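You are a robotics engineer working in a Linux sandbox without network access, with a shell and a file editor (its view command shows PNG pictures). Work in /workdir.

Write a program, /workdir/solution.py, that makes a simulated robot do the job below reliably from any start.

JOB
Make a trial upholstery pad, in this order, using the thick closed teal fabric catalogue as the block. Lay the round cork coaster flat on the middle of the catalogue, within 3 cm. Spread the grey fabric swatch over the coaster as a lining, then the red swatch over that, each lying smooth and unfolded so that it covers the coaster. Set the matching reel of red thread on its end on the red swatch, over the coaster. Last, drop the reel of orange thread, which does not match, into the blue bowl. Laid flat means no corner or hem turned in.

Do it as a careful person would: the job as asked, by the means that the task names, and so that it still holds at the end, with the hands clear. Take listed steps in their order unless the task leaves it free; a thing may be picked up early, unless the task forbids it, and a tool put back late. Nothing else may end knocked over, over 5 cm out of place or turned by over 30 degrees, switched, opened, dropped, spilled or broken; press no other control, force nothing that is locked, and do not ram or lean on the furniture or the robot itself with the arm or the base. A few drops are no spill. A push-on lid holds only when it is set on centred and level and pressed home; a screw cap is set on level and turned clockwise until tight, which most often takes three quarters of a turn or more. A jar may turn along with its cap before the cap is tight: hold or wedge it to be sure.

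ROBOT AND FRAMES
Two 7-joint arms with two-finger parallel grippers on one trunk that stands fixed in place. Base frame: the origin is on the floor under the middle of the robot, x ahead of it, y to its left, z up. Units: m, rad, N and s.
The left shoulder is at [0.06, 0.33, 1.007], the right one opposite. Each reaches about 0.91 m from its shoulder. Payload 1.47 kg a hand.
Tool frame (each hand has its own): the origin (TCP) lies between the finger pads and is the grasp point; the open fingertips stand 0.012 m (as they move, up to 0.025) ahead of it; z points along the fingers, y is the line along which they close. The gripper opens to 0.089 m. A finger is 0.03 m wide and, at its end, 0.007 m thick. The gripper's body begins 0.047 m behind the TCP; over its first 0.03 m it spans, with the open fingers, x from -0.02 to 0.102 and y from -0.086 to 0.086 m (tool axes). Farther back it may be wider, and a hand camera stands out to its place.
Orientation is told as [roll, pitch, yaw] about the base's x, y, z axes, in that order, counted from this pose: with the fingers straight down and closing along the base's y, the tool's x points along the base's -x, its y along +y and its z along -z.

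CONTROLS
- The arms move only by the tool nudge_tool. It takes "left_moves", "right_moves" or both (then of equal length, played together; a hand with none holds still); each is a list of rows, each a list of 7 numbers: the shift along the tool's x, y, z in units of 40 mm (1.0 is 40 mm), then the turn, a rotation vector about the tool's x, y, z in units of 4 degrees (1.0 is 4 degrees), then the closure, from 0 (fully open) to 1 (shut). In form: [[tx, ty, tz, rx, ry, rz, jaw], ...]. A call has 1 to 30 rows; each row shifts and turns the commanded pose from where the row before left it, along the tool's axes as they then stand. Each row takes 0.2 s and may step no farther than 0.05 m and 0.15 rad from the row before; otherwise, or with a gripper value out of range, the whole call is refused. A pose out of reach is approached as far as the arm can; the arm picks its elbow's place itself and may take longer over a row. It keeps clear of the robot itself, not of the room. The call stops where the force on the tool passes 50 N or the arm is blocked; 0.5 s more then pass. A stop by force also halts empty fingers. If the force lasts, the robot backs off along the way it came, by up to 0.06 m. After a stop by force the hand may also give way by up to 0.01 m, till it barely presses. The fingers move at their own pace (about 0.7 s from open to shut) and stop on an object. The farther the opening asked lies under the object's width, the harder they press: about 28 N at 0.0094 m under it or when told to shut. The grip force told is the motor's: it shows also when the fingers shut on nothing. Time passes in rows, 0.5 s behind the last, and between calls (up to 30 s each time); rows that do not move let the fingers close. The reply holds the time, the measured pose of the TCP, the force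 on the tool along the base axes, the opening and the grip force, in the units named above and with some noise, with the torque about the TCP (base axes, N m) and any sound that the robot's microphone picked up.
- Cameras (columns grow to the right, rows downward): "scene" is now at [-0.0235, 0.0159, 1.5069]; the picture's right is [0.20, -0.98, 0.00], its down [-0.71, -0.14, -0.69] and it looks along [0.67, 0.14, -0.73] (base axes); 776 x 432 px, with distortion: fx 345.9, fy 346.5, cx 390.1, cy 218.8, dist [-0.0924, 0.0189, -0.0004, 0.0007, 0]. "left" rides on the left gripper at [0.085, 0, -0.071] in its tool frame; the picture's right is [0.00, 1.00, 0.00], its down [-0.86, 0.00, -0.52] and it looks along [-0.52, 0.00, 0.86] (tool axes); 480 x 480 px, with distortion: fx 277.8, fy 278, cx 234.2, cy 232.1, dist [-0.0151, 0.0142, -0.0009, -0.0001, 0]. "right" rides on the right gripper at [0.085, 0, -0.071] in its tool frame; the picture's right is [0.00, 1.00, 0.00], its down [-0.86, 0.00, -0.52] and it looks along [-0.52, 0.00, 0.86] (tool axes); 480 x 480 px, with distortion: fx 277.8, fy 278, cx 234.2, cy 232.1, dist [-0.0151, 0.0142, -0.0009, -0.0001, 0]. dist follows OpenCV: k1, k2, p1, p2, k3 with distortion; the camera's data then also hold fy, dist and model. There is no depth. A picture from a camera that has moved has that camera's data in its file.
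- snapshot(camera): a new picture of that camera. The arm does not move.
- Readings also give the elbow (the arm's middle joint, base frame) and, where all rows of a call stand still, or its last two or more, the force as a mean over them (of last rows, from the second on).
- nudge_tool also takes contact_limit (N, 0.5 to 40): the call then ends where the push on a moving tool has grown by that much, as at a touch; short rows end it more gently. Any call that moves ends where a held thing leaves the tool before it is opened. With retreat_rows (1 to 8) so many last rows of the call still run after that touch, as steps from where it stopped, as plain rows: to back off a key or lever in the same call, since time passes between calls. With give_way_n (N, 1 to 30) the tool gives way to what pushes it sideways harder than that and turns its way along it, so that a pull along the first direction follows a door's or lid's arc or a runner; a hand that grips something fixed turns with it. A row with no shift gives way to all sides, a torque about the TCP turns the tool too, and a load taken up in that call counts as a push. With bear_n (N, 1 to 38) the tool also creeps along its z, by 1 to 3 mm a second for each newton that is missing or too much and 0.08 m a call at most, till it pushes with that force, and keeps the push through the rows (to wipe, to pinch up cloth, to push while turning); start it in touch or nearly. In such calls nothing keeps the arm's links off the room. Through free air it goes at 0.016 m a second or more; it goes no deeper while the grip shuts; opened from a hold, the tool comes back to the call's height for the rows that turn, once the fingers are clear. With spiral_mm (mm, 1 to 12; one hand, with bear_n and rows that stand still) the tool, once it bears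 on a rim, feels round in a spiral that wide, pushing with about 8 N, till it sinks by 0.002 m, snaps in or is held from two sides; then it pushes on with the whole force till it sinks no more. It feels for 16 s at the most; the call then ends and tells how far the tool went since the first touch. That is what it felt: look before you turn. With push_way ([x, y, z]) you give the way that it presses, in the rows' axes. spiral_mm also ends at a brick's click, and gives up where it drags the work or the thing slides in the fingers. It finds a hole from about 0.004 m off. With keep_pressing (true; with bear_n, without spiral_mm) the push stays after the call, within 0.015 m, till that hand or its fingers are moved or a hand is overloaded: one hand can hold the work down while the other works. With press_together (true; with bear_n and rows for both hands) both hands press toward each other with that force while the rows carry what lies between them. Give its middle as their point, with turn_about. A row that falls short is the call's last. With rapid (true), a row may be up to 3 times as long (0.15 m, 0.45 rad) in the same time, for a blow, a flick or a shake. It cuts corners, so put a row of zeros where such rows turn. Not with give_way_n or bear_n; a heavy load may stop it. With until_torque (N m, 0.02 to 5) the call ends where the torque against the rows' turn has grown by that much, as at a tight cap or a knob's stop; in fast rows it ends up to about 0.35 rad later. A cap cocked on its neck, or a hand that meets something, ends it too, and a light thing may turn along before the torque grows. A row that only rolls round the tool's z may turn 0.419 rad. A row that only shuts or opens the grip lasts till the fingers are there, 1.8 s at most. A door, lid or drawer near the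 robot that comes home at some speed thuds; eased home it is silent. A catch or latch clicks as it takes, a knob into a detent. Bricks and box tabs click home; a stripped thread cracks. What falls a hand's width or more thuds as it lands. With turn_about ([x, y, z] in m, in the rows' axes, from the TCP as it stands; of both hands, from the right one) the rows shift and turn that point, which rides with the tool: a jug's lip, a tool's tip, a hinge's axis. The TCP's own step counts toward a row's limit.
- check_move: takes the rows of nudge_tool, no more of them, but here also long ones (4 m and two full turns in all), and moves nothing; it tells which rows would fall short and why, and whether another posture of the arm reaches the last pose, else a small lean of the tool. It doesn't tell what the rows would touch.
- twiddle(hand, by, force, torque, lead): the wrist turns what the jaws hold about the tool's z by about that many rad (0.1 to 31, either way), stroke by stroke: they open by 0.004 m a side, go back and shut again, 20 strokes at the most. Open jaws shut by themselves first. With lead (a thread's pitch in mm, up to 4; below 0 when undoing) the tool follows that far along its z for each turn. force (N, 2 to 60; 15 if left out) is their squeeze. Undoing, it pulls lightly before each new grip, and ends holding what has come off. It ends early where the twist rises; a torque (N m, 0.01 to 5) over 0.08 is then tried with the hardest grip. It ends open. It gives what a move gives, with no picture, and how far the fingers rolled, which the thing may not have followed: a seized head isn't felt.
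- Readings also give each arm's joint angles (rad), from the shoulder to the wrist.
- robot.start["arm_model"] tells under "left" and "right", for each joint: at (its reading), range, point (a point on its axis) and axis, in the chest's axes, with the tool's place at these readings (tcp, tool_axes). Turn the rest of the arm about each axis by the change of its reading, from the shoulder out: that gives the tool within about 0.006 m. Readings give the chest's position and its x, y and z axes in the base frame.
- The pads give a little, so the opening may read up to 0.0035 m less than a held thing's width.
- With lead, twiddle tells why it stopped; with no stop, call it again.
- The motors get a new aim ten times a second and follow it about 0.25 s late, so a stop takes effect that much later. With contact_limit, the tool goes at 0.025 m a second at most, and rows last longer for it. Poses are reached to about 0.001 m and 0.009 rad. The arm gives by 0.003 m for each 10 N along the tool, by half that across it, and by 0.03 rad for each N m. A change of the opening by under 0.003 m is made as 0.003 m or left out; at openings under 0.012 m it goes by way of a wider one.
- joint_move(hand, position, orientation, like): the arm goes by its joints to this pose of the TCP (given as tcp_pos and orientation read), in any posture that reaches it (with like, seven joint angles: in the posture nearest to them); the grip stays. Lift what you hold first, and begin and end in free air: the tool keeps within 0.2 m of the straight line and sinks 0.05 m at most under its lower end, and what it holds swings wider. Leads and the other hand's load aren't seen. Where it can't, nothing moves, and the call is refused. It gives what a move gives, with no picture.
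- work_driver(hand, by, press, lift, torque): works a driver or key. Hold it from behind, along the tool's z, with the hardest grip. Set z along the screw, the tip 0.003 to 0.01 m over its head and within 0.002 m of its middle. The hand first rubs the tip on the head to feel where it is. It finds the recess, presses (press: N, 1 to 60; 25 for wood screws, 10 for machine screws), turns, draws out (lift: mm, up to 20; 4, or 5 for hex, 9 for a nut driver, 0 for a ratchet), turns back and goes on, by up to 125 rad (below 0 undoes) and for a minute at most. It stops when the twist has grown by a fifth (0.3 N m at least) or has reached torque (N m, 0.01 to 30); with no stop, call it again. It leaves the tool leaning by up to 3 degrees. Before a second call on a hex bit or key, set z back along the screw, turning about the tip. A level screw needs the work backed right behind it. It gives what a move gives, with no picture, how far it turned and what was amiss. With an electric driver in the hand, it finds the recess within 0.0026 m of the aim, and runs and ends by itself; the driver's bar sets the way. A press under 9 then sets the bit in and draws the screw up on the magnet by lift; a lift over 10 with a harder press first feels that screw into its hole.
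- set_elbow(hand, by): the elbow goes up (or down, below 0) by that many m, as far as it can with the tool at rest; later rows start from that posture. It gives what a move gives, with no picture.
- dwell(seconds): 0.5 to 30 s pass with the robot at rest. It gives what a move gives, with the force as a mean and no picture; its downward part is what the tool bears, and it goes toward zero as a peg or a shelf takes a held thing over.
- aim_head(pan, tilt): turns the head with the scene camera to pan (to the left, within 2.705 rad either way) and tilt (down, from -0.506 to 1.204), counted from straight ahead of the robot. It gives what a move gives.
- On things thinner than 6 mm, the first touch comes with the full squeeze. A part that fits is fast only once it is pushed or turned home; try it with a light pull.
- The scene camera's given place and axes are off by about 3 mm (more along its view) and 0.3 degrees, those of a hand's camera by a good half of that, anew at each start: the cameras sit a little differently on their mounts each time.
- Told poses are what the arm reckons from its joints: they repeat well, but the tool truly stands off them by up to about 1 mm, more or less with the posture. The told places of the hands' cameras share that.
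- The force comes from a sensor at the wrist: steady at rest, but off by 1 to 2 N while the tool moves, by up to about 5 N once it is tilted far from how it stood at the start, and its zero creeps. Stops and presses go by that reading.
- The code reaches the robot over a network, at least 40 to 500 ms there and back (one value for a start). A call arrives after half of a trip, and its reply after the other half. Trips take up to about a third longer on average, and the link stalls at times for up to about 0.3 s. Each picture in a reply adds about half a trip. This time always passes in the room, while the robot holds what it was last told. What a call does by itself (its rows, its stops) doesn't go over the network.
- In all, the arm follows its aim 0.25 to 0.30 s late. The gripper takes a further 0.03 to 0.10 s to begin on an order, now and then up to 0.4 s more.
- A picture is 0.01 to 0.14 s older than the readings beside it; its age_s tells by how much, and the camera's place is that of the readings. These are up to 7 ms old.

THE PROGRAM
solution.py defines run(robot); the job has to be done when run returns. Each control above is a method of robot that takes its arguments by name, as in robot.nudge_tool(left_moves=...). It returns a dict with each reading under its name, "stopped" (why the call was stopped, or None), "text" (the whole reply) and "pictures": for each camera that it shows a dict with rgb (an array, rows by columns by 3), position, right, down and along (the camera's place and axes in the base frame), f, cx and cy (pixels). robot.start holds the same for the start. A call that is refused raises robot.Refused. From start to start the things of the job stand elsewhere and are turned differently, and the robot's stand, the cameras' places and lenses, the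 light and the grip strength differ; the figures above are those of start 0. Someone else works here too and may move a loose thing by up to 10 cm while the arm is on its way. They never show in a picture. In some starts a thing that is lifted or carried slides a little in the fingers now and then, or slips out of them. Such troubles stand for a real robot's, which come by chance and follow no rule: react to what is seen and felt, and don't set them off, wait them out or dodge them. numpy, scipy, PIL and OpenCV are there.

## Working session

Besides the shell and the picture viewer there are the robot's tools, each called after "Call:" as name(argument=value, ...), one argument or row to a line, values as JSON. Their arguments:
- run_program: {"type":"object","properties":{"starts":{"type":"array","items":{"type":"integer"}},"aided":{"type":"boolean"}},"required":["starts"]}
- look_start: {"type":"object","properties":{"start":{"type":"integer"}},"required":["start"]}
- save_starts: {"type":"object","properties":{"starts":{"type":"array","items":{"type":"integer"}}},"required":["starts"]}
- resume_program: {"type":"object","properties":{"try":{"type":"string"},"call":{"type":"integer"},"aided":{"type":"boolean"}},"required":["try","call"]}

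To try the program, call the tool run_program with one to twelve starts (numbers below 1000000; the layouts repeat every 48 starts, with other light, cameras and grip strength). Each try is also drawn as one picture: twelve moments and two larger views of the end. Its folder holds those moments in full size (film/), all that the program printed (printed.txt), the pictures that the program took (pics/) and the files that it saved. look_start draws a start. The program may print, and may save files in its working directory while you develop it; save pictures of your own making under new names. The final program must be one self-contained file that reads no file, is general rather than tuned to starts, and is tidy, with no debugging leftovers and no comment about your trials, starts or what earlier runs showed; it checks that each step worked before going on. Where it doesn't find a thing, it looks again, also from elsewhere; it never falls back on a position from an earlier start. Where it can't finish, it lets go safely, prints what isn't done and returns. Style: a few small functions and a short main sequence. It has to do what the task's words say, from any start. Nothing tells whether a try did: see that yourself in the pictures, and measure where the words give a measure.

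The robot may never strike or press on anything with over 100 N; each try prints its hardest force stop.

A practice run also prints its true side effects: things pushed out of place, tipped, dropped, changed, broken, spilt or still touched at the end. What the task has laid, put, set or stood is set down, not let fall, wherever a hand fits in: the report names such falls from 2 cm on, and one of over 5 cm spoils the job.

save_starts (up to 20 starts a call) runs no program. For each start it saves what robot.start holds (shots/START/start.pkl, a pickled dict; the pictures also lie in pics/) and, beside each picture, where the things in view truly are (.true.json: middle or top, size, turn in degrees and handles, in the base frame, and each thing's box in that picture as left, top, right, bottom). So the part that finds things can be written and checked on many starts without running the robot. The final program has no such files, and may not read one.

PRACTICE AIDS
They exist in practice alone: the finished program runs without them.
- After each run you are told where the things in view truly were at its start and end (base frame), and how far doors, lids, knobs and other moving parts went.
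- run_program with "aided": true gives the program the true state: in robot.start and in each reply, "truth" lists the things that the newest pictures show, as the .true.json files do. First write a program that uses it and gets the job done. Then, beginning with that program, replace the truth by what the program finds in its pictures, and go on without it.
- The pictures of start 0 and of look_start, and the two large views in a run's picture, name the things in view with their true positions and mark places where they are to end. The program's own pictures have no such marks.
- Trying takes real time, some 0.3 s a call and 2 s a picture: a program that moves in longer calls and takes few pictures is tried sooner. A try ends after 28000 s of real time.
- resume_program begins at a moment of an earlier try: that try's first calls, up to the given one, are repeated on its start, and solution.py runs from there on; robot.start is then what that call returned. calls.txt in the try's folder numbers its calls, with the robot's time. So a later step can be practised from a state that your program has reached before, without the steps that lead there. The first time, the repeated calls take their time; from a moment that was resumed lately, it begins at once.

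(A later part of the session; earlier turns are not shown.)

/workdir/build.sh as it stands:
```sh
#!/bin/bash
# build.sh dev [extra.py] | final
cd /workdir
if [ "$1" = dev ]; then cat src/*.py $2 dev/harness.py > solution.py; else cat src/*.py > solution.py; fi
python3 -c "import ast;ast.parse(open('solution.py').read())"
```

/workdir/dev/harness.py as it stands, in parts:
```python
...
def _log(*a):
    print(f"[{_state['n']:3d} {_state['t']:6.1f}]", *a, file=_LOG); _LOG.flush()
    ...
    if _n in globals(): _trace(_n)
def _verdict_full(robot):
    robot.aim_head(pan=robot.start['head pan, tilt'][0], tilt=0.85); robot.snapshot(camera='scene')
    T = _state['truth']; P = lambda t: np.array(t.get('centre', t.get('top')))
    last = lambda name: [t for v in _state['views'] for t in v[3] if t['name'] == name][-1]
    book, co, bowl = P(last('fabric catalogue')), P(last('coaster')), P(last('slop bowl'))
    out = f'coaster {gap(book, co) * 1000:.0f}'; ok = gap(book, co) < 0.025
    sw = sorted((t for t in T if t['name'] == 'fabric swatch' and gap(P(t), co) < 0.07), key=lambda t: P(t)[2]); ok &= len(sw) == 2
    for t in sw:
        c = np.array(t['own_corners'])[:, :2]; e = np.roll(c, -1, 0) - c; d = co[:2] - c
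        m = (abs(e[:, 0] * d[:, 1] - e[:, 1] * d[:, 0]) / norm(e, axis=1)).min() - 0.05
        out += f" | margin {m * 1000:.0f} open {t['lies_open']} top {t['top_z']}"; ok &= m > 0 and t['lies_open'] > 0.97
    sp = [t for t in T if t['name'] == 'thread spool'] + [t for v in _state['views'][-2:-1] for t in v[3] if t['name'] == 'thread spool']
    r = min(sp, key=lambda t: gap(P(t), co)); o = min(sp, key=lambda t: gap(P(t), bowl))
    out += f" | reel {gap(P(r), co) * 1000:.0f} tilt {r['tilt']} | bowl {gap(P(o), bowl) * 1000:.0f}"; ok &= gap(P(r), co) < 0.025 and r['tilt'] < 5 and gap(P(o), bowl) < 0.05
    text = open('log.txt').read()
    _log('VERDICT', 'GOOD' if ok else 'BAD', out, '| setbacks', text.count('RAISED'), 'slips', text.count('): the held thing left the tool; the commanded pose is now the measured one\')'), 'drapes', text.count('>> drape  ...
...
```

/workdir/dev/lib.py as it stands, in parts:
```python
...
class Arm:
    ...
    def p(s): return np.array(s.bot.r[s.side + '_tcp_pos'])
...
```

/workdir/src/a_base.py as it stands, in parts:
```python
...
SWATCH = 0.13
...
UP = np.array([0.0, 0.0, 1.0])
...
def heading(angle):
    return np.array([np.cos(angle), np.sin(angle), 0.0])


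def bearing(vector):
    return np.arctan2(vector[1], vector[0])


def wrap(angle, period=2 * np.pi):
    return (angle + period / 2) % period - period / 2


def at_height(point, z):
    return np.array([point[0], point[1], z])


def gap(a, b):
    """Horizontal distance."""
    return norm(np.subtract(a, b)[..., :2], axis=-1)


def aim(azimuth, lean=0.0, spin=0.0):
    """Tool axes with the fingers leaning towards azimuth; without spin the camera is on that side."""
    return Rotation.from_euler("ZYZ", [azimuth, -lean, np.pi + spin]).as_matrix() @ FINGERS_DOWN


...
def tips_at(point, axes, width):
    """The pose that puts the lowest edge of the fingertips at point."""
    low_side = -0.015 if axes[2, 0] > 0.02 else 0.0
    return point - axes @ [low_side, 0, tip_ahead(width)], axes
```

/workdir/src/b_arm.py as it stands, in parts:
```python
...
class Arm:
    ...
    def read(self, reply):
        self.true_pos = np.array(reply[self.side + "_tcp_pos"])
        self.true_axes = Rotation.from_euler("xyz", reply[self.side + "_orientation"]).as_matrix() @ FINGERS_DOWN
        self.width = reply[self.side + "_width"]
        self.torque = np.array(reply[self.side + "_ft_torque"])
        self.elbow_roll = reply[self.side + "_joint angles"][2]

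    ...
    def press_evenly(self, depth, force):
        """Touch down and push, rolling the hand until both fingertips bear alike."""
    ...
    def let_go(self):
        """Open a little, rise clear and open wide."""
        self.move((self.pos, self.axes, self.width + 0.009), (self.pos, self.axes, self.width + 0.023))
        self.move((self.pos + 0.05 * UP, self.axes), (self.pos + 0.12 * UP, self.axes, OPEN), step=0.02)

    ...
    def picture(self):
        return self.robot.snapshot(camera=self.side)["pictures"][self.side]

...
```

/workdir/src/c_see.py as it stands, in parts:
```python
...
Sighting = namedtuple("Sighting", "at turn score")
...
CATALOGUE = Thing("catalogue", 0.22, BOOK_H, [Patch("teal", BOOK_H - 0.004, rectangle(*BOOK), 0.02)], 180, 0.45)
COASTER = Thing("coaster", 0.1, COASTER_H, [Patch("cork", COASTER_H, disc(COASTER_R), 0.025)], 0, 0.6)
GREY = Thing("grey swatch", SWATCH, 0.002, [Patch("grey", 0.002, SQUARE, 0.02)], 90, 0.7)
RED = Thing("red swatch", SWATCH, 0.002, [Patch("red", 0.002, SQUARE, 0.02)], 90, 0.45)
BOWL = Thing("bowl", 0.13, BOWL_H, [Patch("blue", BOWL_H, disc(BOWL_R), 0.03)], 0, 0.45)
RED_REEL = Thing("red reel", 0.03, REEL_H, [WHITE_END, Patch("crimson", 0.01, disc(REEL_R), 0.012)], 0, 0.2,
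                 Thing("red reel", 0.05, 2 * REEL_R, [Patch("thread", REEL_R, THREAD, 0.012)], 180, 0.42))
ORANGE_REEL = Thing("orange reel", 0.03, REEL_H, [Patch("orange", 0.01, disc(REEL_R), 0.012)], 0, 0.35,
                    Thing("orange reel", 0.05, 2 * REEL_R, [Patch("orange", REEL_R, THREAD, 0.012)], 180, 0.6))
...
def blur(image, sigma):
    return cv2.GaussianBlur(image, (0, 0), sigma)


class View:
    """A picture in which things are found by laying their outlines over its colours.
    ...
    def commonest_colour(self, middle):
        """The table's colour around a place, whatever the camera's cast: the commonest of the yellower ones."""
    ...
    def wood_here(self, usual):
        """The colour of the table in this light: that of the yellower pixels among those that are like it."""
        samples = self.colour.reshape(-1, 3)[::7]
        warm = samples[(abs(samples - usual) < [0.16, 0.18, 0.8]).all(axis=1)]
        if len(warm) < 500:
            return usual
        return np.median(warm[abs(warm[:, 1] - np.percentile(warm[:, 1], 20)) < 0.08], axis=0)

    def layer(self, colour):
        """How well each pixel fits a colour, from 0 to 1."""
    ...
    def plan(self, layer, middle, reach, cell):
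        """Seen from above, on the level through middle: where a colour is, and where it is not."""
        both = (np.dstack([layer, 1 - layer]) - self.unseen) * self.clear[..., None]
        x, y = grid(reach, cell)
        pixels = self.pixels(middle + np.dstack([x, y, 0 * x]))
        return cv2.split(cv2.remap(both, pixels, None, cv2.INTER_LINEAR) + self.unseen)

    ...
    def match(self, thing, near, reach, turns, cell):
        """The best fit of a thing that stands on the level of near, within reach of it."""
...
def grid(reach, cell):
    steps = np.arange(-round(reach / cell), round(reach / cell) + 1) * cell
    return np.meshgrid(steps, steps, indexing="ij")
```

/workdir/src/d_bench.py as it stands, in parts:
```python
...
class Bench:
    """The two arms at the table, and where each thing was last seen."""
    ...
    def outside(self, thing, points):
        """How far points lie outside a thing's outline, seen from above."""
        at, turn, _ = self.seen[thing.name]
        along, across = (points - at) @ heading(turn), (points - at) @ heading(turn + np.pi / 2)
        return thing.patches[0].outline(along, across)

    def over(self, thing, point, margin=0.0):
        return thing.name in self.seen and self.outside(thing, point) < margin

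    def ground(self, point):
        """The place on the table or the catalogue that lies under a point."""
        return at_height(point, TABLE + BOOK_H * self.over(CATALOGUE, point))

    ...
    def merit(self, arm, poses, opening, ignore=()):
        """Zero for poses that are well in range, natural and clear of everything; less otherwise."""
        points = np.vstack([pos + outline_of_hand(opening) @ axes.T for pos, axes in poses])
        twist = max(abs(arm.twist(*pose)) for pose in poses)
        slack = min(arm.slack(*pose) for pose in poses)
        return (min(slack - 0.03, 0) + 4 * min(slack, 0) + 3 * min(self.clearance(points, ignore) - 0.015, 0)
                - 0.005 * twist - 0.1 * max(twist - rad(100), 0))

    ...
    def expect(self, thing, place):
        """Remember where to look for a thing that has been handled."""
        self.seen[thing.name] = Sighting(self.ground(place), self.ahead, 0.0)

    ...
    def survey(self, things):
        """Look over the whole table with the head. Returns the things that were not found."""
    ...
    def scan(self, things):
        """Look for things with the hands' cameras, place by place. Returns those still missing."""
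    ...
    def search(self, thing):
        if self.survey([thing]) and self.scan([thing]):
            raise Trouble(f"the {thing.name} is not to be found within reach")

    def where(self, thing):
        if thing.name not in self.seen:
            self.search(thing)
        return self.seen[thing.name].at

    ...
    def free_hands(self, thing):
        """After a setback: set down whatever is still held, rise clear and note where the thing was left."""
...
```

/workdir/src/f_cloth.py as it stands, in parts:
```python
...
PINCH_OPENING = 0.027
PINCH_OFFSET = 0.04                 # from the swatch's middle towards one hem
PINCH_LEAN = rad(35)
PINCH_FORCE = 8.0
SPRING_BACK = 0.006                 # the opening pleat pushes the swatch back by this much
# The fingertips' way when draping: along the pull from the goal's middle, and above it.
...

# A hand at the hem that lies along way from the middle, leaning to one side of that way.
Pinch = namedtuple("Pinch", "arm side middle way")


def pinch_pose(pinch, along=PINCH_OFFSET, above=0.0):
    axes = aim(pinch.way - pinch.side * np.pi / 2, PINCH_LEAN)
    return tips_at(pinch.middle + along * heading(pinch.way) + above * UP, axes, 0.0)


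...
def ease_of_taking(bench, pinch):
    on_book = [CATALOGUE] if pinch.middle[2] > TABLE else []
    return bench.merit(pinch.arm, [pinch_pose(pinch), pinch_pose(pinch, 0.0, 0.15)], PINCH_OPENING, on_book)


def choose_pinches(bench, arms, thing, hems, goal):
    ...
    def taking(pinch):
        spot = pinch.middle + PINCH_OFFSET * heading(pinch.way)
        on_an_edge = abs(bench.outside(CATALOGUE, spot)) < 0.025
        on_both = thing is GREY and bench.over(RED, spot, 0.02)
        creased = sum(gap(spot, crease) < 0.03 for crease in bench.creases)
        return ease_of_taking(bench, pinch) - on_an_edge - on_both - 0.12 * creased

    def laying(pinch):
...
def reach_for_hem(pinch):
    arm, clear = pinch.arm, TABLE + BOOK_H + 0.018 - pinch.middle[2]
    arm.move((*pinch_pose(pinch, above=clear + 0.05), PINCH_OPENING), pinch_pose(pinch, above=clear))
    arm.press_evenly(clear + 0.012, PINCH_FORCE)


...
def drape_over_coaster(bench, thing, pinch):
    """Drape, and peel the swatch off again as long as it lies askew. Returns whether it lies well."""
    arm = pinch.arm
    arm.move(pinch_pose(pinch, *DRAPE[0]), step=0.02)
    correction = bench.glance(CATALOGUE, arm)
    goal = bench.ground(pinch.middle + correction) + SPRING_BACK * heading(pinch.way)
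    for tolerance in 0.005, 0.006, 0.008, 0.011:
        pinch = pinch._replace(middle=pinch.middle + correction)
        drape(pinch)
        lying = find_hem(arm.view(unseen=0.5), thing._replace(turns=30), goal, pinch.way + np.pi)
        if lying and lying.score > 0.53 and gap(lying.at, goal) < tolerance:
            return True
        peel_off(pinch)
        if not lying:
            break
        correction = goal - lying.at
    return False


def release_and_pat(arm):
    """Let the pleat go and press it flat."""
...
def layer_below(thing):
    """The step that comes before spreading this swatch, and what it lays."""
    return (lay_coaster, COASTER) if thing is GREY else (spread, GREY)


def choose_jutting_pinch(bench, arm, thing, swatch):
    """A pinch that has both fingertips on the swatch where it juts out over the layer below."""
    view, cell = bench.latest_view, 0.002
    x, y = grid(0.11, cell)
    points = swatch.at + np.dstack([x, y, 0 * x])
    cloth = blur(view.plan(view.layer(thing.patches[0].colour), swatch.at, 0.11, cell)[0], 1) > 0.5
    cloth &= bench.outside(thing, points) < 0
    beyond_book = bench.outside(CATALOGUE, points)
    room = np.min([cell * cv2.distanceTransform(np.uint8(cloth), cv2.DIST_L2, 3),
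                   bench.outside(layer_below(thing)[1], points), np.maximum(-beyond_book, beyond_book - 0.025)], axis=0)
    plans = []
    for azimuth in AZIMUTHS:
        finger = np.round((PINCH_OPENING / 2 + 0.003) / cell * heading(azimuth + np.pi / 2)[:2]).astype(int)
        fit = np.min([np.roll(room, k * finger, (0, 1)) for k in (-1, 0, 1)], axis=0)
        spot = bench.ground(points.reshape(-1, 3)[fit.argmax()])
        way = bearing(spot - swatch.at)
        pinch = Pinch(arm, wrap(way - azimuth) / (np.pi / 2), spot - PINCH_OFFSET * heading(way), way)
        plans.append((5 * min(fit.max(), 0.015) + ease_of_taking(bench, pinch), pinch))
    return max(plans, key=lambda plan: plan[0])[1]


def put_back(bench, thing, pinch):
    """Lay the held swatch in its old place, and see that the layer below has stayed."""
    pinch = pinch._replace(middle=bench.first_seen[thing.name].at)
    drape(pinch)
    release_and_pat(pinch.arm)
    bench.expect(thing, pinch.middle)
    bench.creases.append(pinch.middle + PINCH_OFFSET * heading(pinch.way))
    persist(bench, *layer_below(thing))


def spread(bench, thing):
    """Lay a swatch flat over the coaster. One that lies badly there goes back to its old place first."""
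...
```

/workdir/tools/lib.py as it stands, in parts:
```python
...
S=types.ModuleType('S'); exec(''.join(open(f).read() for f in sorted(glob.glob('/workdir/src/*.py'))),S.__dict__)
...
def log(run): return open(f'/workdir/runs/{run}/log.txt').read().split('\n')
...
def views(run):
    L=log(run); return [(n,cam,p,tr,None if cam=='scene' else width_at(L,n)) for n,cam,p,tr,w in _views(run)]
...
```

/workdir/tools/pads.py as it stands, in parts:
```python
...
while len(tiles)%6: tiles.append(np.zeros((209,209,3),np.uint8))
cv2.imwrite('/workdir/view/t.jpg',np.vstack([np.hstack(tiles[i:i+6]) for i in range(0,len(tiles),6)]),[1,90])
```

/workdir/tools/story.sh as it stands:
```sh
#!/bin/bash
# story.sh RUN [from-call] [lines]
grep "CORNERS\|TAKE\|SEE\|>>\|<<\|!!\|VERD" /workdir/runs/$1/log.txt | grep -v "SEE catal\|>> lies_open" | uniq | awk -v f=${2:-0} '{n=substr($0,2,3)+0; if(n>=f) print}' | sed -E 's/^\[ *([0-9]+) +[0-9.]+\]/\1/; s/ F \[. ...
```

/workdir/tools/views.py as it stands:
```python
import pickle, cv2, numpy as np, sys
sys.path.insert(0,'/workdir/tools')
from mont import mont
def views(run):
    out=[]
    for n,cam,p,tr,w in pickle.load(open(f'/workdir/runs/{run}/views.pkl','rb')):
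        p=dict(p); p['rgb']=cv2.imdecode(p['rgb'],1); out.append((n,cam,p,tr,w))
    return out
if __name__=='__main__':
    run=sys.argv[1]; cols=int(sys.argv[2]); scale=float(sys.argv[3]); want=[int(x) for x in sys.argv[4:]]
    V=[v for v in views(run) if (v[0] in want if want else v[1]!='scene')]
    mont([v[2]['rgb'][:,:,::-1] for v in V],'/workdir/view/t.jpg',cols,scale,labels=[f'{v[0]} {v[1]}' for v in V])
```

```bash
cd /workdir; python3 - <<'E'
s=open('src/f_cloth.py').read()
def rep(a,b):
    global s
    assert s.count(a)==1,(s.count(a),a)
    s=s.replace(a,b)
rep('''SPRING_BACK = 0.006 ''','''CELL = 0.002
SPRING_BACK = 0.006 ''')
rep('''# A hand at the hem that lies along way from the middle, leaning to one side of that way.
Pinch = namedtuple("Pinch", "arm side middle way")


def pinch_pose(pinch, along=PINCH_OFFSET, above=0.0):
    axes = aim(pinch.way - pinch.side * np.pi / 2, PINCH_LEAN)
    return tips_at(pinch.middle + along * heading(pinch.way) + above * UP, axes, 0.0)
''','''# A hand at the hem that lies along way from the middle, leaning by side quarter turns from that way.
# Towards a corner it holds farther out by extra, and the swatch hangs lower.
Pinch = namedtuple("Pinch", "arm side middle way extra", defaults=[0.0])


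def pinch_spot(pinch, along=PINCH_OFFSET):
    return pinch.middle + (along + pinch.extra) * heading(pinch.way)


def pinch_pose(pinch, along=PINCH_OFFSET, above=0.0):
    axes = aim(pinch.way - pinch.side * np.pi / 2, PINCH_LEAN)
    return tips_at(pinch_spot(pinch, along) + above * (1 + 10 * pinch.extra) * UP, axes, 0.0)
''')
rep('''    return bench.merit(pinch.arm, [pinch_pose(pinch), pinch_pose(pinch, 0.0, 0.15)], PINCH_OPENING, on_book)
''','''    creased = sum(gap(pinch_spot(pinch), crease) < 0.03 for crease in bench.creases)
    poses = [pinch_pose(pinch), pinch_pose(pinch, 0.0, 0.15)]
    return bench.merit(pinch.arm, poses, PINCH_OPENING, on_book) - 0.12 * creased
''')
rep('''        spot = pinch.middle + PINCH_OFFSET * heading(pinch.way)
        on_an_edge = abs(bench.outside(CATALOGUE, spot)) < 0.025
        on_both = thing is GREY and bench.over(RED, spot, 0.02)
        creased = sum(gap(spot, crease) < 0.03 for crease in bench.creases)
        return ease_of_taking(bench, pinch) - on_an_edge - on_both - 0.12 * creased
''','''        on_an_edge = abs(bench.outside(CATALOGUE, pinch_spot(pinch))) < 0.025
        on_both = thing is GREY and bench.over(RED, pinch_spot(pinch), 0.02)
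        return ease_of_taking(bench, pinch) - on_an_edge - on_both
''')
rep('''    arm.press_evenly(clear + 0.012, PINCH_FORCE)''','''    arm.press_evenly(arm.pos[2] - pinch_pose(pinch)[0][2] + 0.012, PINCH_FORCE)''')
rep('''def choose_jutting_pinch(bench, arm, thing, swatch):
    """A pinch that has both fingertips on the swatch where it juts out over the layer below."""
    view, cell = bench.latest_view, 0.002
    x, y = grid(0.11, cell)
    points = swatch.at + np.dstack([x, y, 0 * x])
    cloth = blur(view.plan(view.layer(thing.patches[0].colour), swatch.at, 0.11, cell)[0], 1) > 0.5
    cloth &= bench.outside(thing, points) < 0
    beyond_book = bench.outside(CATALOGUE, points)
    room = np.min([cell * cv2''','''def cloth_plan(bench, thing):
    """A grid of points around a swatch, and which of them show its cloth."""
    view, middle = bench.latest_view, bench.where(thing)
    x, y = grid(0.13, CELL)
    points = middle + np.dstack([x, y, 0 * x])
    colour, _ = view.plan(view.layer(thing.patches[0].colour), middle, 0.13, CELL)
    patches = cv2.connectedComponents(np.uint8(blur(colour, 1) > 0.5))[1]
    return points, patches == 1 + np.bincount(patches[bench.outside(thing, points) < 0], minlength=2)[1:].argmax()


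def choose_tip_pinch(bench, arm, cloth):
    """A pinch across one of the two tips of a doubled-up swatch, which falls open when it hangs from that."""
    middle, extra = cloth.mean(axis=0), 0.04
    first = cloth[gap(cloth, middle).argmax()]
    pinches = []
    for tip, side in product((first, cloth[gap(cloth, first).argmax()]), (0, 2)):
        way = bearing(tip - middle)
        pinches.append(Pinch(arm, side, bench.ground(tip) - (0.01 + PINCH_OFFSET + extra) * heading(way), way, extra))
    return max(pinches, key=lambda pinch: ease_of_taking(bench, pinch))


def choose_jutting_pinch(bench, arm, thing, swatch):
    """A pinch that has both fingertips on the swatch where it juts out over the layer below."""
    points, cloth = cloth_plan(bench, thing)
    cloth &= bench.outside(thing, points) < 0
    beyond_book = bench.outside(CATALOGUE, points)
    room = np.min([CELL * cv2''')
rep('''0.003) / cell * heading''','''0.003) / CELL * heading''')
rep('''        pinch = Pinch(arm, wrap(way - azimuth) / (np.pi / 2), spot - PINCH_OFFSET * heading(way), way)
''','''        pinch = Pinch(arm, wrap(way - azimuth) / (np.pi / 2), at_height(swatch.at, spot[2]), way,
                      gap(spot, swatch.at) - PINCH_OFFSET)
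''')
rep('''    bench.creases.append(pinch.middle + PINCH_OFFSET * heading(pinch.way))''','''    bench.creases.append(pinch_spot(pinch))''')
rep('''        return True
    if bench.over(layer_below(thing)[1], swatch.at, SWATCH / 2):
        take, lay = choose_jutting_pinch(bench, arm, thing, swatch), None
        reach_for_hem(take)
''','''        return True
    points, cloth = cloth_plan(bench, thing)
    if bench.over(layer_below(thing)[1], swatch.at, SWATCH / 2):
        take, lay = choose_jutting_pinch(bench, arm, thing, swatch), None
        reach_for_hem(take)
    elif not flat and cloth.sum() * CELL ** 2 < 0.65 * SWATCH ** 2:
        take, lay = choose_tip_pinch(bench, arm, points[cloth]), None
        reach_for_hem(take)
''')
open('src/f_cloth.py','w').write(s)
h=open('dev/harness.py').read()
if '_spy_reach' not in h:
    h=h.replace("def _verdict_full","""_reach = reach_for_hem
def reach_for_hem(p):
    _spy_reach = _log('TAKE', pinch_spot(p), 'way', round(np.degrees(p.way)), 'side', round(p.side, 1), 'extra', round(p.extra, 3)); return _reach(p)
_cloth_plan = cloth_plan
def cloth_plan(b, t):
    r = _cloth_plan(b, t); _log('TAKE area', round(r[1].sum() * CELL ** 2 / SWATCH ** 2, 2)); return r
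def _verdict_full""")
    open('dev/harness.py','w').write(h)
E
cat > dev/x14.py <<'E'
def _experiment(robot):
    bench = Bench(robot)
    for arm in bench.arms:
        if arm.pos[2] < 1.0: arm.let_go()
    bench.scan(bench.survey([CATALOGUE, COASTER, RED, RED_REEL, ORANGE_REEL, BOWL]))
    bench.first_seen[GREY.name] = Sighting(np.array([0.796, 0.089, 0.75]), 0, 1)
    bench.expect(GREY, np.array([0.72, 0.13, 0.75]))
    for _ in range(4):
        try:
            if spread(bench, GREY): break
        except Setback: bench.free_hands(GREY)
_peel = peel_off
def peel_off(p):
    _peel(p); p.arm.picture()
def _verdict(robot): pass
E
./build.sh dev dev/x14.py
```

```text
(no output)
```

Call:
resume_program(
  try="083_start277",
  call=84,
  aided=true,
)

```text
start 277: the program ran to its end; ended at 400 s after 120 calls; force stops 0; side effects: none; picture: runs/088_start277/film.png
truly, at the start (base frame, m): coaster middle [0.626, 0.381, 0.753], turned 128.0 degrees; fabric catalogue middle [0.562, 0.062, 0.764], turned 74.0 degrees; fabric swatch middle [0.796, 0.089, 0.751], its own corners [[0.729, 0.153, 0.751], [0.733, 0.024, 0.751], [0.862, 0.026, 0.751], [0.858, 0.155, 0.751]], 100% lying open; coaster top [0.626, 0.381, 0.756], turned 128.0 degrees; fabric swatch middle [0.796, -0.071, 0.751], its own corners [[0.734, -0.003, 0.752], [0.728, -0.132, 0.751], [0.857, -0.139, 0.751], [0.863, -0.01, 0.751]], 100% lying open; thread spool middle [0.702, -0.259, 0.771], turned 39.0 degrees; thread spool middle [0.453, -0.156, 0.771], turned 18.0 degrees; slop bowl middle [0.599, -0.47, 0.793], turned -110.0 degrees; fabric catalogue cover middle [0.559, 0.063, 0.776], turned to -0.0 degrees (shut 0.0, open 178.0)
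truly, at the end (base frame, m): fabric catalogue middle [0.562, 0.062, 0.764], turned 74.0 degrees; fabric swatch middle [0.569, 0.059, 0.785], its own corners [[0.52, 0.135, 0.779], [0.498, 0.007, 0.779], [0.616, -0.014, 0.779], [0.639, 0.11, 0.779]], 96% lying open; coaster top [0.565, 0.06, 0.784], turned 151.0 degrees; fabric swatch middle [0.796, -0.071, 0.751], its own corners [[0.734, -0.003, 0.752], [0.728, -0.132, 0.751], [0.857, -0.139, 0.751], [0.863, -0.01, 0.751]], 100% lying open; thread spool middle [0.702, -0.259, 0.771], turned 39.0 degrees; thread spool middle [0.453, -0.156, 0.771], turned 18.0 degrees; slop bowl middle [0.599, -0.47, 0.793], turned -110.0 degrees; fabric catalogue cover middle [0.559, 0.063, 0.776], turned to -0.0 degrees (shut 0.0, open 178.0); sewing drawer middle [0.67, 0.047, 0.637], slid to 0.0 (shut 0.0, open 0.32); fabric swatch middle [0.796, 0.249, 0.751], its own corners [[0.736, 0.32, 0.751], [0.726, 0.19, 0.751], [0.855, 0.179, 0.751], [0.865, 0.308, 0.752]], 100% lying open
truly, parts that move: fabric catalogue cover turns from 0 (shut) to 178 (open) degrees: -0 at the start, -0 to -0 on the way, -0 at the end; sewing drawer slides from 0 (shut) to 320 (open) mm: 0 at the start, 0 to 0 on the way, 0 at the end; sticky lint roll turns from 0 (shut) to 360 (open) degrees: -0 at the start, -0 to -0 on the way, -0 at the end; dial turns from 0 (shut) to 355 (open) degrees: 0 at the start, 0 to 0 on the way, 0 at the end
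```

```bash
cd /workdir; tools/story.sh 088_start277 0 60 | grep -v "SEE \(coaster\|red\|orange\|bowl\)"; grep -A1 ">> pinch_up" runs/088_start277/log.txt | cut -c1-70; python3 - <<'E'
import sys; sys.path.insert(0,'tools')
from lib import *
V=[v for v in views('088_start277') if v[1]!='scene']
ims=[cv2.putText(cv2.resize(np.ascontiguousarray(p['rgb'][...,::-1]),(260,260)),str(n),(3,15),0,0.5,(0,255,255),1) for n,cam,p,tr,w in V][-20:]
while len(ims)%5: ims.append(np.zeros_like(ims[0]))
cv2.imwrite('view/t.jpg',np.vstack([np.hstack(ims[i:i+5]) for i in range(0,len(ims),5)]))
E
```

```text
13 SEE grey swatch 0.39 ok [0.746 0.147 0.75 ] 14 err [35. 19.] [0.711, 0.128, 0.766] o0.46 t0.789
13 << lies_open False
13 TAKE area 0.46
13 TAKE [0.758 0.075 0.75 ] way -52 side 0 extra 0.04
13 >> reach_for_hem 
18 >> pinch_up 
19 >> peel_off 
21 >> put_back 
21 >> drape 
23 >> release_and_pat 
29 >> persist coaster
35 SEE table corner 0.56 ok [0.441 0.105 0.75 ] 0 
37 SEE table corner 0.56 ok [0.442 0.112 0.75 ] 0 
39 SEE table corner 0.95 ok [0.441 0.522 0.75 ] 0 
41 SEE table corner 0.91 ok [0.444 0.524 0.75 ] -1 
47 SEE grey swatch 0.85 ok [0.757 0.086 0.75 ] -36 err [1. 3.] [0.756, 0.083, 0.755] o0.96 t0.766
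47 << lies_open True
47 TAKE area 0.95
47 TAKE [0.734 0.054 0.75 ] way 234 side -1 extra 0.0
47 >> reach_for_hem 
53 SEE grey swatch 0.51 ok [0.758 0.086 0.75 ] -36 err [1. 3.] [0.757, 0.083, 0.753] o0.99 t0.769
53 >> pinch_up 
54 >> peel_off 
56 >> drape_over_coaster 
58 >> drape 
61 SEE grey swatch 0.55 ok [0.57  0.055 0.778] 442 err [6. 3.] [0.564, 0.052, 0.788] o0.88 t0.805
61 >> peel_off 
63 >> drape 
66 SEE grey swatch 0.56 ok [0.593 0.053 0.778] 445 err [35.  1.] [0.558, 0.052, 0.788] o0.88 t0.803
66 >> peel_off 
68 >> drape 
71 SEE grey swatch 0.54 ok [0.574 0.057 0.778] 449 err [46.  3.] [0.528, 0.054, 0.786] o0.87 t0.803
71 >> peel_off 
73 >> drape 
76 SEE grey swatch 0.53 ok [0.522 0.053 0.778] 449 err [5. 2.] [0.517, 0.051, 0.786] o0.84 t0.804
76 >> peel_off 
78 << drape_over_coaster False
78 >> put_back 
78 >> drape 
80 >> release_and_pat 
86 >> persist coaster
94 SEE grey swatch 0.90 ok [0.795 0.09  0.75 ] -28 err [2. 3.] [0.793, 0.087, 0.753] o0.98 t0.763
94 << lies_open True
94 TAKE area 0.97
94 TAKE [0.814 0.126 0.75 ] way 62 side 1 extra 0.0
94 >> reach_for_hem 
100 SEE grey swatch 0.53 ok [0.796 0.091 0.75 ] -31 err [2. 5.] [0.794, 0.087, 0.753] o0.99 t0.762
100 >> pinch_up 
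101 >> peel_off 
103 >> drape_over_coaster 
105 >> drape 
[ 18  202.2] >> pinch_up 
[ 19  205.8]   nudge l [0.76  0.078 0.78 ] w 0.0022 F [0.2 0.4 8.6] q 
--
[ 53  264.9] >> pinch_up 
[ 54  269.3]   nudge l [0.733 0.053 0.78 ] w 0.0022 F [ 0.  -0.6  8. ]
--
[100  362.6] >> pinch_up 
[101  366.8]   nudge l [0.814 0.126 0.779] w 0.0019 F [-0.9  0.8  8.2]
```

View /workdir/view/t.jpg

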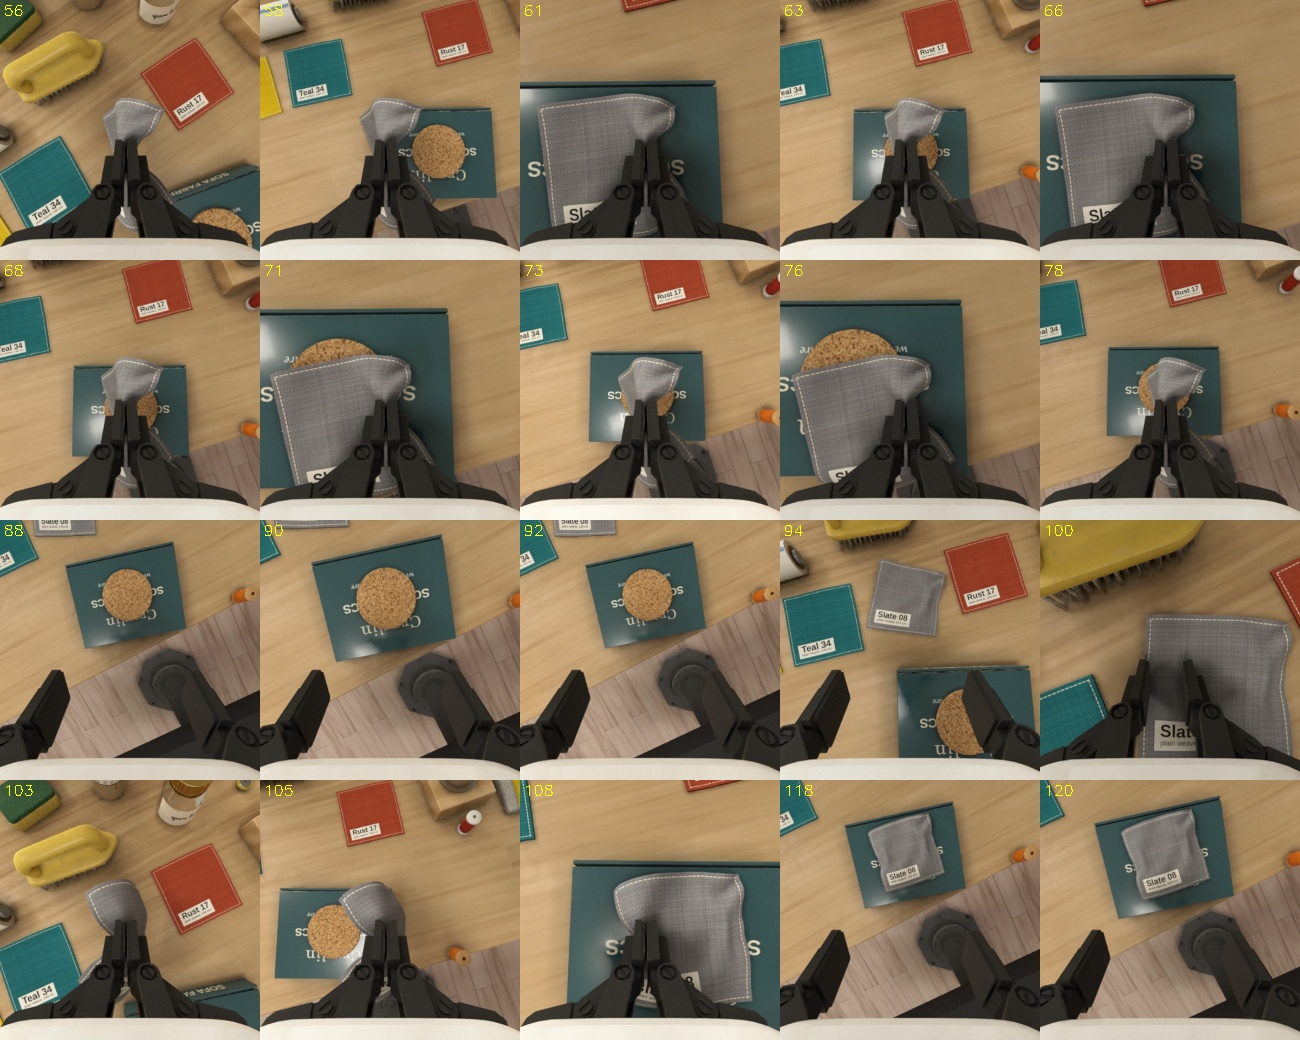

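```bash
cd /workdir; python3 - <<'E'
import sys; sys.path.insert(0,'tools')
from lib import *
V=views('088_start277')
first=[v for v in V if v[1]=='left'][0]
wood=S.View(first[2],np.zeros(3),0.0888).commonest_colour(np.array([0.69,0.14,0.75])); print(first[0],wood)
ims=[]
for n,cam,p,tr,w in V:
    if n in (61,66,71):
        v=S.View(p,wood,w,0.5); print(n,v.wood_here(wood))
        l=v.layer('grey')
        ims.append(np.vstack([p['rgb'][...,::-1],np.uint8(np.dstack([l*255,l*255,l*v.clear*255]))]))
        for name,(r,c) in dict(cloth=(230,130),book=(160,130),book2=(160,330)).items(): print(name,v.tint[r-4:r+4,c-4:c+4].mean((0,1)),v.light[r-4:r+4,c-4:c+4].mean())
cv2.imwrite('view/t.jpg',cv2.resize(np.hstack(ims),None,fx=0.8,fy=0.8))
E
```

```text
9 [ 0.215 -0.362  4.887]
61 [ 0.195 -0.346  4.949]
cloth [-0.143  0.308] -0.16269454
book [-0.426  0.312] -1.0438318
book2 [-0.486  0.309] -0.9980297
66 [ 0.195 -0.346  4.93 ]
cloth [-0.146  0.305] -0.15765661
book [-0.472  0.326] -0.522191
book2 [-0.52  0.33] -0.5863539
71 [ 0.195 -0.346  4.985]
cloth [-0.146  0.305] -0.17068477
book [ 0.084 -0.113] -0.094231576
book2 [-0.517  0.328] -0.5647799
```

View /workdir/view/t.jpg

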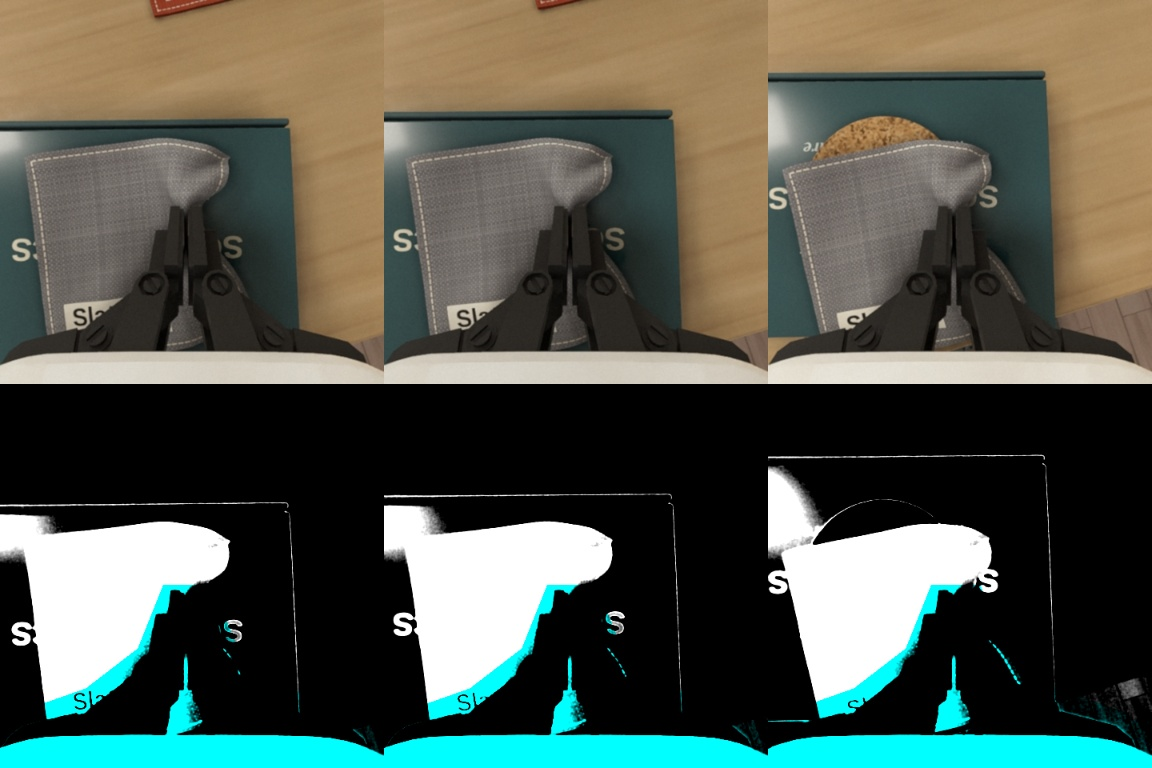

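```bash
cd /workdir; cat > /tmp/cases.py <<'E'
import sys,re; sys.path.insert(0,'/workdir/tools')
from lib import *
cases={}
for run,n in [a.split('@') for a in sys.argv[1:]]:
    L=log(run); n=int(n)
    t=float([l for l in open(f'/workdir/runs/{run}/calls.txt') if l.split()[0]==str(n)][0].split()[1])
    P=lambda l: [float(x) for x in re.search(r'ok \[([^\]]*)\]',l)[1].split()]
    first={k:P([l for l in L if f'SEE {k} swatch' in l and ' ok ' in l][1]) for k in ('grey','red')}
    l=[l for l in L if re.match(r'\[\s*%d .*SEE \w+ swatch'%n,l)][1]
    cases[t]=(l.split()[3] if l.split()[2]=='SEE' else l.split()[4],first,P(l))
print('_CASES =',cases)
E
python3 /tmp/cases.py 087_start6011@163 087_start6011@128 087_start6006@135 087_start6006@202 087_start6006@108 087_start6011@298 087_start6011@189 > dev/x17.py; cat >> dev/x17.py <<'E'
class _Done(Exception): pass
def persist(*a): pass
_lo = lies_open
def _experiment(robot):
    name, first, at = _CASES[min(_CASES, key=lambda t: abs(t - robot.start['t']))]
    thing = GREY if name == 'grey' else RED
    bench = Bench(robot)
    bench.survey([CATALOGUE, RED_REEL, ORANGE_REEL, BOWL])
    bench.expect(COASTER, bench.where(CATALOGUE))
    for t, k in (GREY, 'grey'), (RED, 'red'): bench.first_seen[t.name] = bench.seen[t.name] = Sighting(np.array(first[k]), 0, 1)
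    if thing is RED:
        bench.expect(GREY, bench.where(CATALOGUE))
        bench.seen[GREY.name] = bench.seen[GREY.name]._replace(turn=bench.seen[CATALOGUE.name].turn)
    bench.expect(thing, np.array(at))
    global lies_open
    inner = lies_open
    def lies_open(view, thing, swatch):
        r = inner(view, thing, swatch)
        if r and gap(swatch.at, first[name]) < 0.07: raise _Done
        return r
    with suppress(_Done):
        for _ in range(4):
            try: spread(bench, thing)
            except Setback: bench.free_hands(thing)
_peel = peel_off
def peel_off(p):
    _peel(p); p.arm.picture()
def _verdict(robot): pass
E
head -1 dev/x17.py; ./build.sh dev dev/x17.py
```

```text
_CASES = {380.0: ('red', {'grey': [0.857, 0.038, 0.75], 'red': [0.855, -0.122, 0.75]}, [0.759, -0.141, 0.75]), 300.2: ('red', {'grey': [0.857, 0.038, 0.75], 'red': [0.855, -0.122, 0.75]}, [0.569, -0.029, 0.778]), 234.9: ('grey', {'grey': [0.79, 0.095, 0.75], 'red': [0.79, -0.065, 0.75]}, [0.8, 0.107, 0.75]), 362.7: ('red', {'grey': [0.79, 0.095, 0.75], 'red': [0.79, -0.065, 0.75]}, [0.57, 0.168, 0.778]), 183.9: ('grey', {'grey': [0.79, 0.095, 0.75], 'red': [0.79, -0.065, 0.75]}, [0.541, 0.184, 0.778]), 700.0: ('red', {'grey': [0.857, 0.038, 0.75], 'red': [0.855, -0.122, 0.75]}, [0.58, -0.006, 0.778]), 447.4: ('red', {'grey': [0.857, 0.038, 0.75], 'red': [0.855, -0.122, 0.75]}, [0.573, -0.05, 0.778])}
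```

Call:
resume_program(
  try="087_start6011",
  call=163,
  aided=true,
)

```text
start 6011: the program ran to its end; ended at 592 s after 88 calls; force stops 0; side effects: none; picture: runs/089_start6011/film.png
truly, at the start (base frame, m): coaster middle [0.66, 0.389, 0.753], turned 87.0 degrees; fabric catalogue middle [0.575, -0.053, 0.764], turned -176.0 degrees; fabric swatch middle [0.846, 0.039, 0.751], its own corners [[0.779, 0.103, 0.751], [0.783, -0.026, 0.751], [0.912, -0.024, 0.751], [0.908, 0.105, 0.751]], 100% lying open; coaster top [0.66, 0.389, 0.756], turned 87.0 degrees; fabric swatch middle [0.846, -0.121, 0.751], its own corners [[0.784, -0.053, 0.752], [0.778, -0.182, 0.751], [0.907, -0.189, 0.751], [0.913, -0.06, 0.751]], 100% lying open; thread spool middle [0.619, -0.298, 0.771], turned -30.0 degrees; thread spool middle [0.72, -0.382, 0.771], turned -88.0 degrees; slop bowl middle [0.58, -0.426, 0.793], turned 27.0 degrees; fabric catalogue cover middle [0.575, -0.056, 0.776], turned to -0.0 degrees (shut 0.0, open 178.0)
truly, at the end (base frame, m): coaster middle [0.574, -0.052, 0.781], turned 109.0 degrees; fabric catalogue middle [0.575, -0.053, 0.764], turned -176.0 degrees; fabric swatch middle [0.574, -0.047, 0.783], its own corners [[0.654, -0.002, 0.779], [0.529, 0.03, 0.779], [0.496, -0.094, 0.779], [0.618, -0.122, 0.779]], 100% lying open; coaster top [0.574, -0.052, 0.784], turned 109.0 degrees; fabric swatch middle [0.59, -0.06, 0.787], its own corners [[0.52, -0.004, 0.781], [0.539, -0.131, 0.782], [0.659, -0.116, 0.779], [0.64, 0.009, 0.781]], 94% lying open; thread spool middle [0.619, -0.298, 0.771], turned -30.0 degrees; slop bowl middle [0.58, -0.426, 0.793], turned 27.0 degrees; fabric catalogue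 cover middle [0.575, -0.056, 0.776], turned to -0.0 degrees (shut 0.0, open 178.0); sewing drawer middle [0.72, -0.003, 0.637], slid to 0.0 (shut 0.0, open 0.32); spare sofa leg middle [0.85, -0.31, 0.879], turned -86.0 degrees
truly, parts that move: fabric catalogue cover turns from 0 (shut) to 178 (open) degrees: -0 at the start, -0 to -0 on the way, -0 at the end; sewing drawer slides from 0 (shut) to 320 (open) mm: 0 at the start, 0 to 0 on the way, 0 at the end; sticky lint roll turns from 0 (shut) to 360 (open) degrees: -0 at the start, -0 to -0 on the way, -0 at the end; dial turns from 0 (shut) to 355 (open) degrees: 0 at the start, 0 to 0 on the way, 0 at the end
```

Call:
resume_program(
  try="087_start6011",
  call=128,
  aided=true,
)

```text
start 6011: the program ran to its end; ended at 448 s after 68 calls; force stops 0; side effects: none; picture: runs/090_start6011/film.png
truly, at the start (base frame, m): coaster middle [0.66, 0.389, 0.753], turned 87.0 degrees; fabric catalogue middle [0.575, -0.053, 0.764], turned -176.0 degrees; fabric swatch middle [0.846, 0.039, 0.751], its own corners [[0.779, 0.103, 0.751], [0.783, -0.026, 0.751], [0.912, -0.024, 0.751], [0.908, 0.105, 0.751]], 100% lying open; coaster top [0.66, 0.389, 0.756], turned 87.0 degrees; fabric swatch middle [0.846, -0.121, 0.751], its own corners [[0.784, -0.053, 0.752], [0.778, -0.182, 0.751], [0.907, -0.189, 0.751], [0.913, -0.06, 0.751]], 100% lying open; thread spool middle [0.619, -0.298, 0.771], turned -30.0 degrees; thread spool middle [0.72, -0.382, 0.771], turned -88.0 degrees; slop bowl middle [0.58, -0.426, 0.793], turned 27.0 degrees; fabric catalogue cover middle [0.575, -0.056, 0.776], turned to -0.0 degrees (shut 0.0, open 178.0)
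truly, at the end (base frame, m): coaster middle [0.574, -0.054, 0.781], turned 109.0 degrees; fabric catalogue middle [0.575, -0.053, 0.764], turned -176.0 degrees; fabric swatch middle [0.578, -0.045, 0.784], its own corners [[0.661, -0.005, 0.779], [0.538, 0.035, 0.779], [0.497, -0.087, 0.779], [0.617, -0.123, 0.779]], 100% lying open; coaster top [0.574, -0.054, 0.784], turned 109.0 degrees; fabric swatch middle [0.584, -0.056, 0.786], its own corners [[0.511, -0.004, 0.779], [0.534, -0.129, 0.779], [0.657, -0.109, 0.779], [0.631, 0.017, 0.78]], 99% lying open; thread spool middle [0.619, -0.298, 0.771], turned -30.0 degrees; slop bowl middle [0.58, -0.426, 0.793], turned 27.0 degrees; fabric catalogue cover middle [0.575, -0.056, 0.776], turned to -0.0 degrees (shut 0.0, open 178.0); sewing drawer middle [0.72, -0.003, 0.637], slid to 0.0 (shut 0.0, open 0.32); spare sofa leg middle [0.85, -0.31, 0.879], turned -86.0 degrees
truly, parts that move: fabric catalogue cover turns from 0 (shut) to 178 (open) degrees: -0 at the start, -0 to -0 on the way, -0 at the end; sewing drawer slides from 0 (shut) to 320 (open) mm: 0 at the start, 0 to 0 on the way, 0 at the end; sticky lint roll turns from 0 (shut) to 360 (open) degrees: -0 at the start, -0 to -0 on the way, -0 at the end; dial turns from 0 (shut) to 355 (open) degrees: 0 at the start, 0 to 0 on the way, 0 at the end
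```

Call:
resume_program(
  try="087_start6006",
  call=135,
  aided=true,
)

```text
start 6006: the program ran to its end; ended at 443 s after 98 calls; force stops 0; side effects: none; picture: runs/091_start6006/film.png
truly, at the start (base frame, m): coaster middle [0.623, 0.451, 0.753], turned -83.0 degrees; fabric catalogue middle [0.554, 0.243, 0.764], turned 77.0 degrees; fabric swatch middle [0.796, 0.089, 0.751], its own corners [[0.729, 0.153, 0.751], [0.733, 0.024, 0.751], [0.862, 0.026, 0.751], [0.858, 0.155, 0.751]], 100% lying open; coaster top [0.623, 0.451, 0.756], turned -83.0 degrees; fabric swatch middle [0.796, -0.071, 0.751], its own corners [[0.734, -0.002, 0.752], [0.728, -0.132, 0.751], [0.857, -0.139, 0.751], [0.863, -0.009, 0.751]], 100% lying open; thread spool middle [0.704, -0.253, 0.771], turned -29.0 degrees; thread spool middle [0.464, -0.158, 0.771], turned -93.0 degrees; slop bowl middle [0.592, -0.487, 0.793], turned 132.0 degrees; fabric catalogue cover middle [0.551, 0.243, 0.776], turned to -0.0 degrees (shut 0.0, open 178.0)
truly, at the end (base frame, m): coaster middle [0.554, 0.24, 0.781], turned -53.0 degrees; fabric catalogue middle [0.554, 0.243, 0.764], turned 77.0 degrees; fabric swatch middle [0.775, 0.074, 0.755], its own corners [[0.712, 0.102, 0.753], [0.835, 0.06, 0.751], [0.851, 0.09, 0.751], [0.732, 0.138, 0.753]], 62% lying open; coaster top [0.554, 0.24, 0.784], turned -53.0 degrees; fabric swatch middle [0.796, -0.071, 0.751], its own corners [[0.734, -0.002, 0.752], [0.728, -0.132, 0.751], [0.857, -0.139, 0.751], [0.863, -0.009, 0.751]], 100% lying open; thread spool middle [0.704, -0.253, 0.771], turned -29.0 degrees; thread spool middle [0.464, -0.158, 0.771], turned -93.0 degrees; slop bowl middle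 [0.592, -0.487, 0.793], turned 132.0 degrees; scrubbing brush middle [0.94, 0.103, 0.792], turned -94.0 degrees; lid middle [0.94, -0.1, 0.839], turned -90.0 degrees; button jar middle [0.94, -0.1, 0.796], turned -90.0 degrees; dial middle [1.05, -0.02, 0.798], turned to 0.0 degrees (shut 0.0, open 355.0); fabric swatch middle [0.796, 0.249, 0.751], its own corners [[0.736, 0.32, 0.751], [0.726, 0.191, 0.751], [0.855, 0.179, 0.751], [0.865, 0.308, 0.752]], 100% lying open; kitchen timer middle [1.05, -0.02, 0.767], turned -90.0 degrees; sewing drawer middle [0.67, 0.047, 0.637], slid to 0.0 (shut 0.0, open 0.32); spare sofa leg middle [0.8, -0.26, 0.879], turned -86.0 degrees
truly, parts that move: fabric catalogue cover turns from 0 (shut) to 178 (open) degrees: -0 at the start, -0 to -0 on the way, -0 at the end; sewing drawer slides from 0 (shut) to 320 (open) mm: 0 at the start, 0 to 0 on the way, 0 at the end; sticky lint roll turns from 0 (shut) to 360 (open) degrees: -0 at the start, -0 to -0 on the way, -0 at the end; dial turns from 0 (shut) to 355 (open) degrees: 0 at the start, 0 to 0 on the way, 0 at the end
```

Call:
resume_program(
  try="087_start6006",
  call=202,
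  aided=true,
)

```text
start 6006: the program ran to its end; ended at 517 s after 84 calls; force stops 0; side effects: none; picture: runs/092_start6006/film.png
truly, at the start (base frame, m): coaster middle [0.623, 0.451, 0.753], turned -83.0 degrees; fabric catalogue middle [0.554, 0.243, 0.764], turned 77.0 degrees; fabric swatch middle [0.796, 0.089, 0.751], its own corners [[0.729, 0.153, 0.751], [0.733, 0.024, 0.751], [0.862, 0.026, 0.751], [0.858, 0.155, 0.751]], 100% lying open; coaster top [0.623, 0.451, 0.756], turned -83.0 degrees; fabric swatch middle [0.796, -0.071, 0.751], its own corners [[0.734, -0.002, 0.752], [0.728, -0.132, 0.751], [0.857, -0.139, 0.751], [0.863, -0.009, 0.751]], 100% lying open; thread spool middle [0.704, -0.253, 0.771], turned -29.0 degrees; thread spool middle [0.464, -0.158, 0.771], turned -93.0 degrees; slop bowl middle [0.592, -0.487, 0.793], turned 132.0 degrees; fabric catalogue cover middle [0.551, 0.243, 0.776], turned to -0.0 degrees (shut 0.0, open 178.0)
truly, at the end (base frame, m): fabric catalogue middle [0.555, 0.243, 0.764], turned 77.0 degrees; fabric swatch middle [0.558, 0.23, 0.784], its own corners [[0.487, 0.174, 0.779], [0.612, 0.162, 0.779], [0.628, 0.285, 0.779], [0.501, 0.298, 0.779]], 98% lying open; coaster top [0.554, 0.24, 0.784], turned -53.0 degrees; fabric swatch middle [0.556, 0.251, 0.787], its own corners [[0.491, 0.186, 0.782], [0.619, 0.191, 0.781], [0.623, 0.31, 0.779], [0.494, 0.313, 0.779]], 100% lying open; thread spool middle [0.704, -0.253, 0.771], turned -29.0 degrees; thread spool middle [0.464, -0.158, 0.771], turned -93.0 degrees; slop bowl middle [0.592, -0.487, 0.793], turned 132.0 degrees; fabric catalogue cover middle [0.551, 0.243, 0.776], turned to -0.0 degrees (shut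 0.0, open 178.0); fabric swatch middle [0.796, 0.249, 0.751], its own corners [[0.736, 0.32, 0.751], [0.726, 0.191, 0.751], [0.855, 0.179, 0.751], [0.865, 0.308, 0.752]], 100% lying open; fabric swatch middle [0.796, 0.409, 0.751], its own corners [[0.728, 0.472, 0.751], [0.734, 0.343, 0.751], [0.863, 0.347, 0.751], [0.857, 0.476, 0.751]], 100% lying open; sewing drawer middle [0.67, 0.047, 0.637], slid to 0.0 (shut 0.0, open 0.32)
truly, parts that move: fabric catalogue cover turns from 0 (shut) to 178 (open) degrees: -0 at the start, -0 to -0 on the way, -0 at the end; sewing drawer slides from 0 (shut) to 320 (open) mm: 0 at the start, 0 to 0 on the way, 0 at the end; sticky lint roll turns from 0 (shut) to 360 (open) degrees: -0 at the start, -0 to -0 on the way, -0 at the end; dial turns from 0 (shut) to 355 (open) degrees: 0 at the start, 0 to 0 on the way, 0 at the end
```

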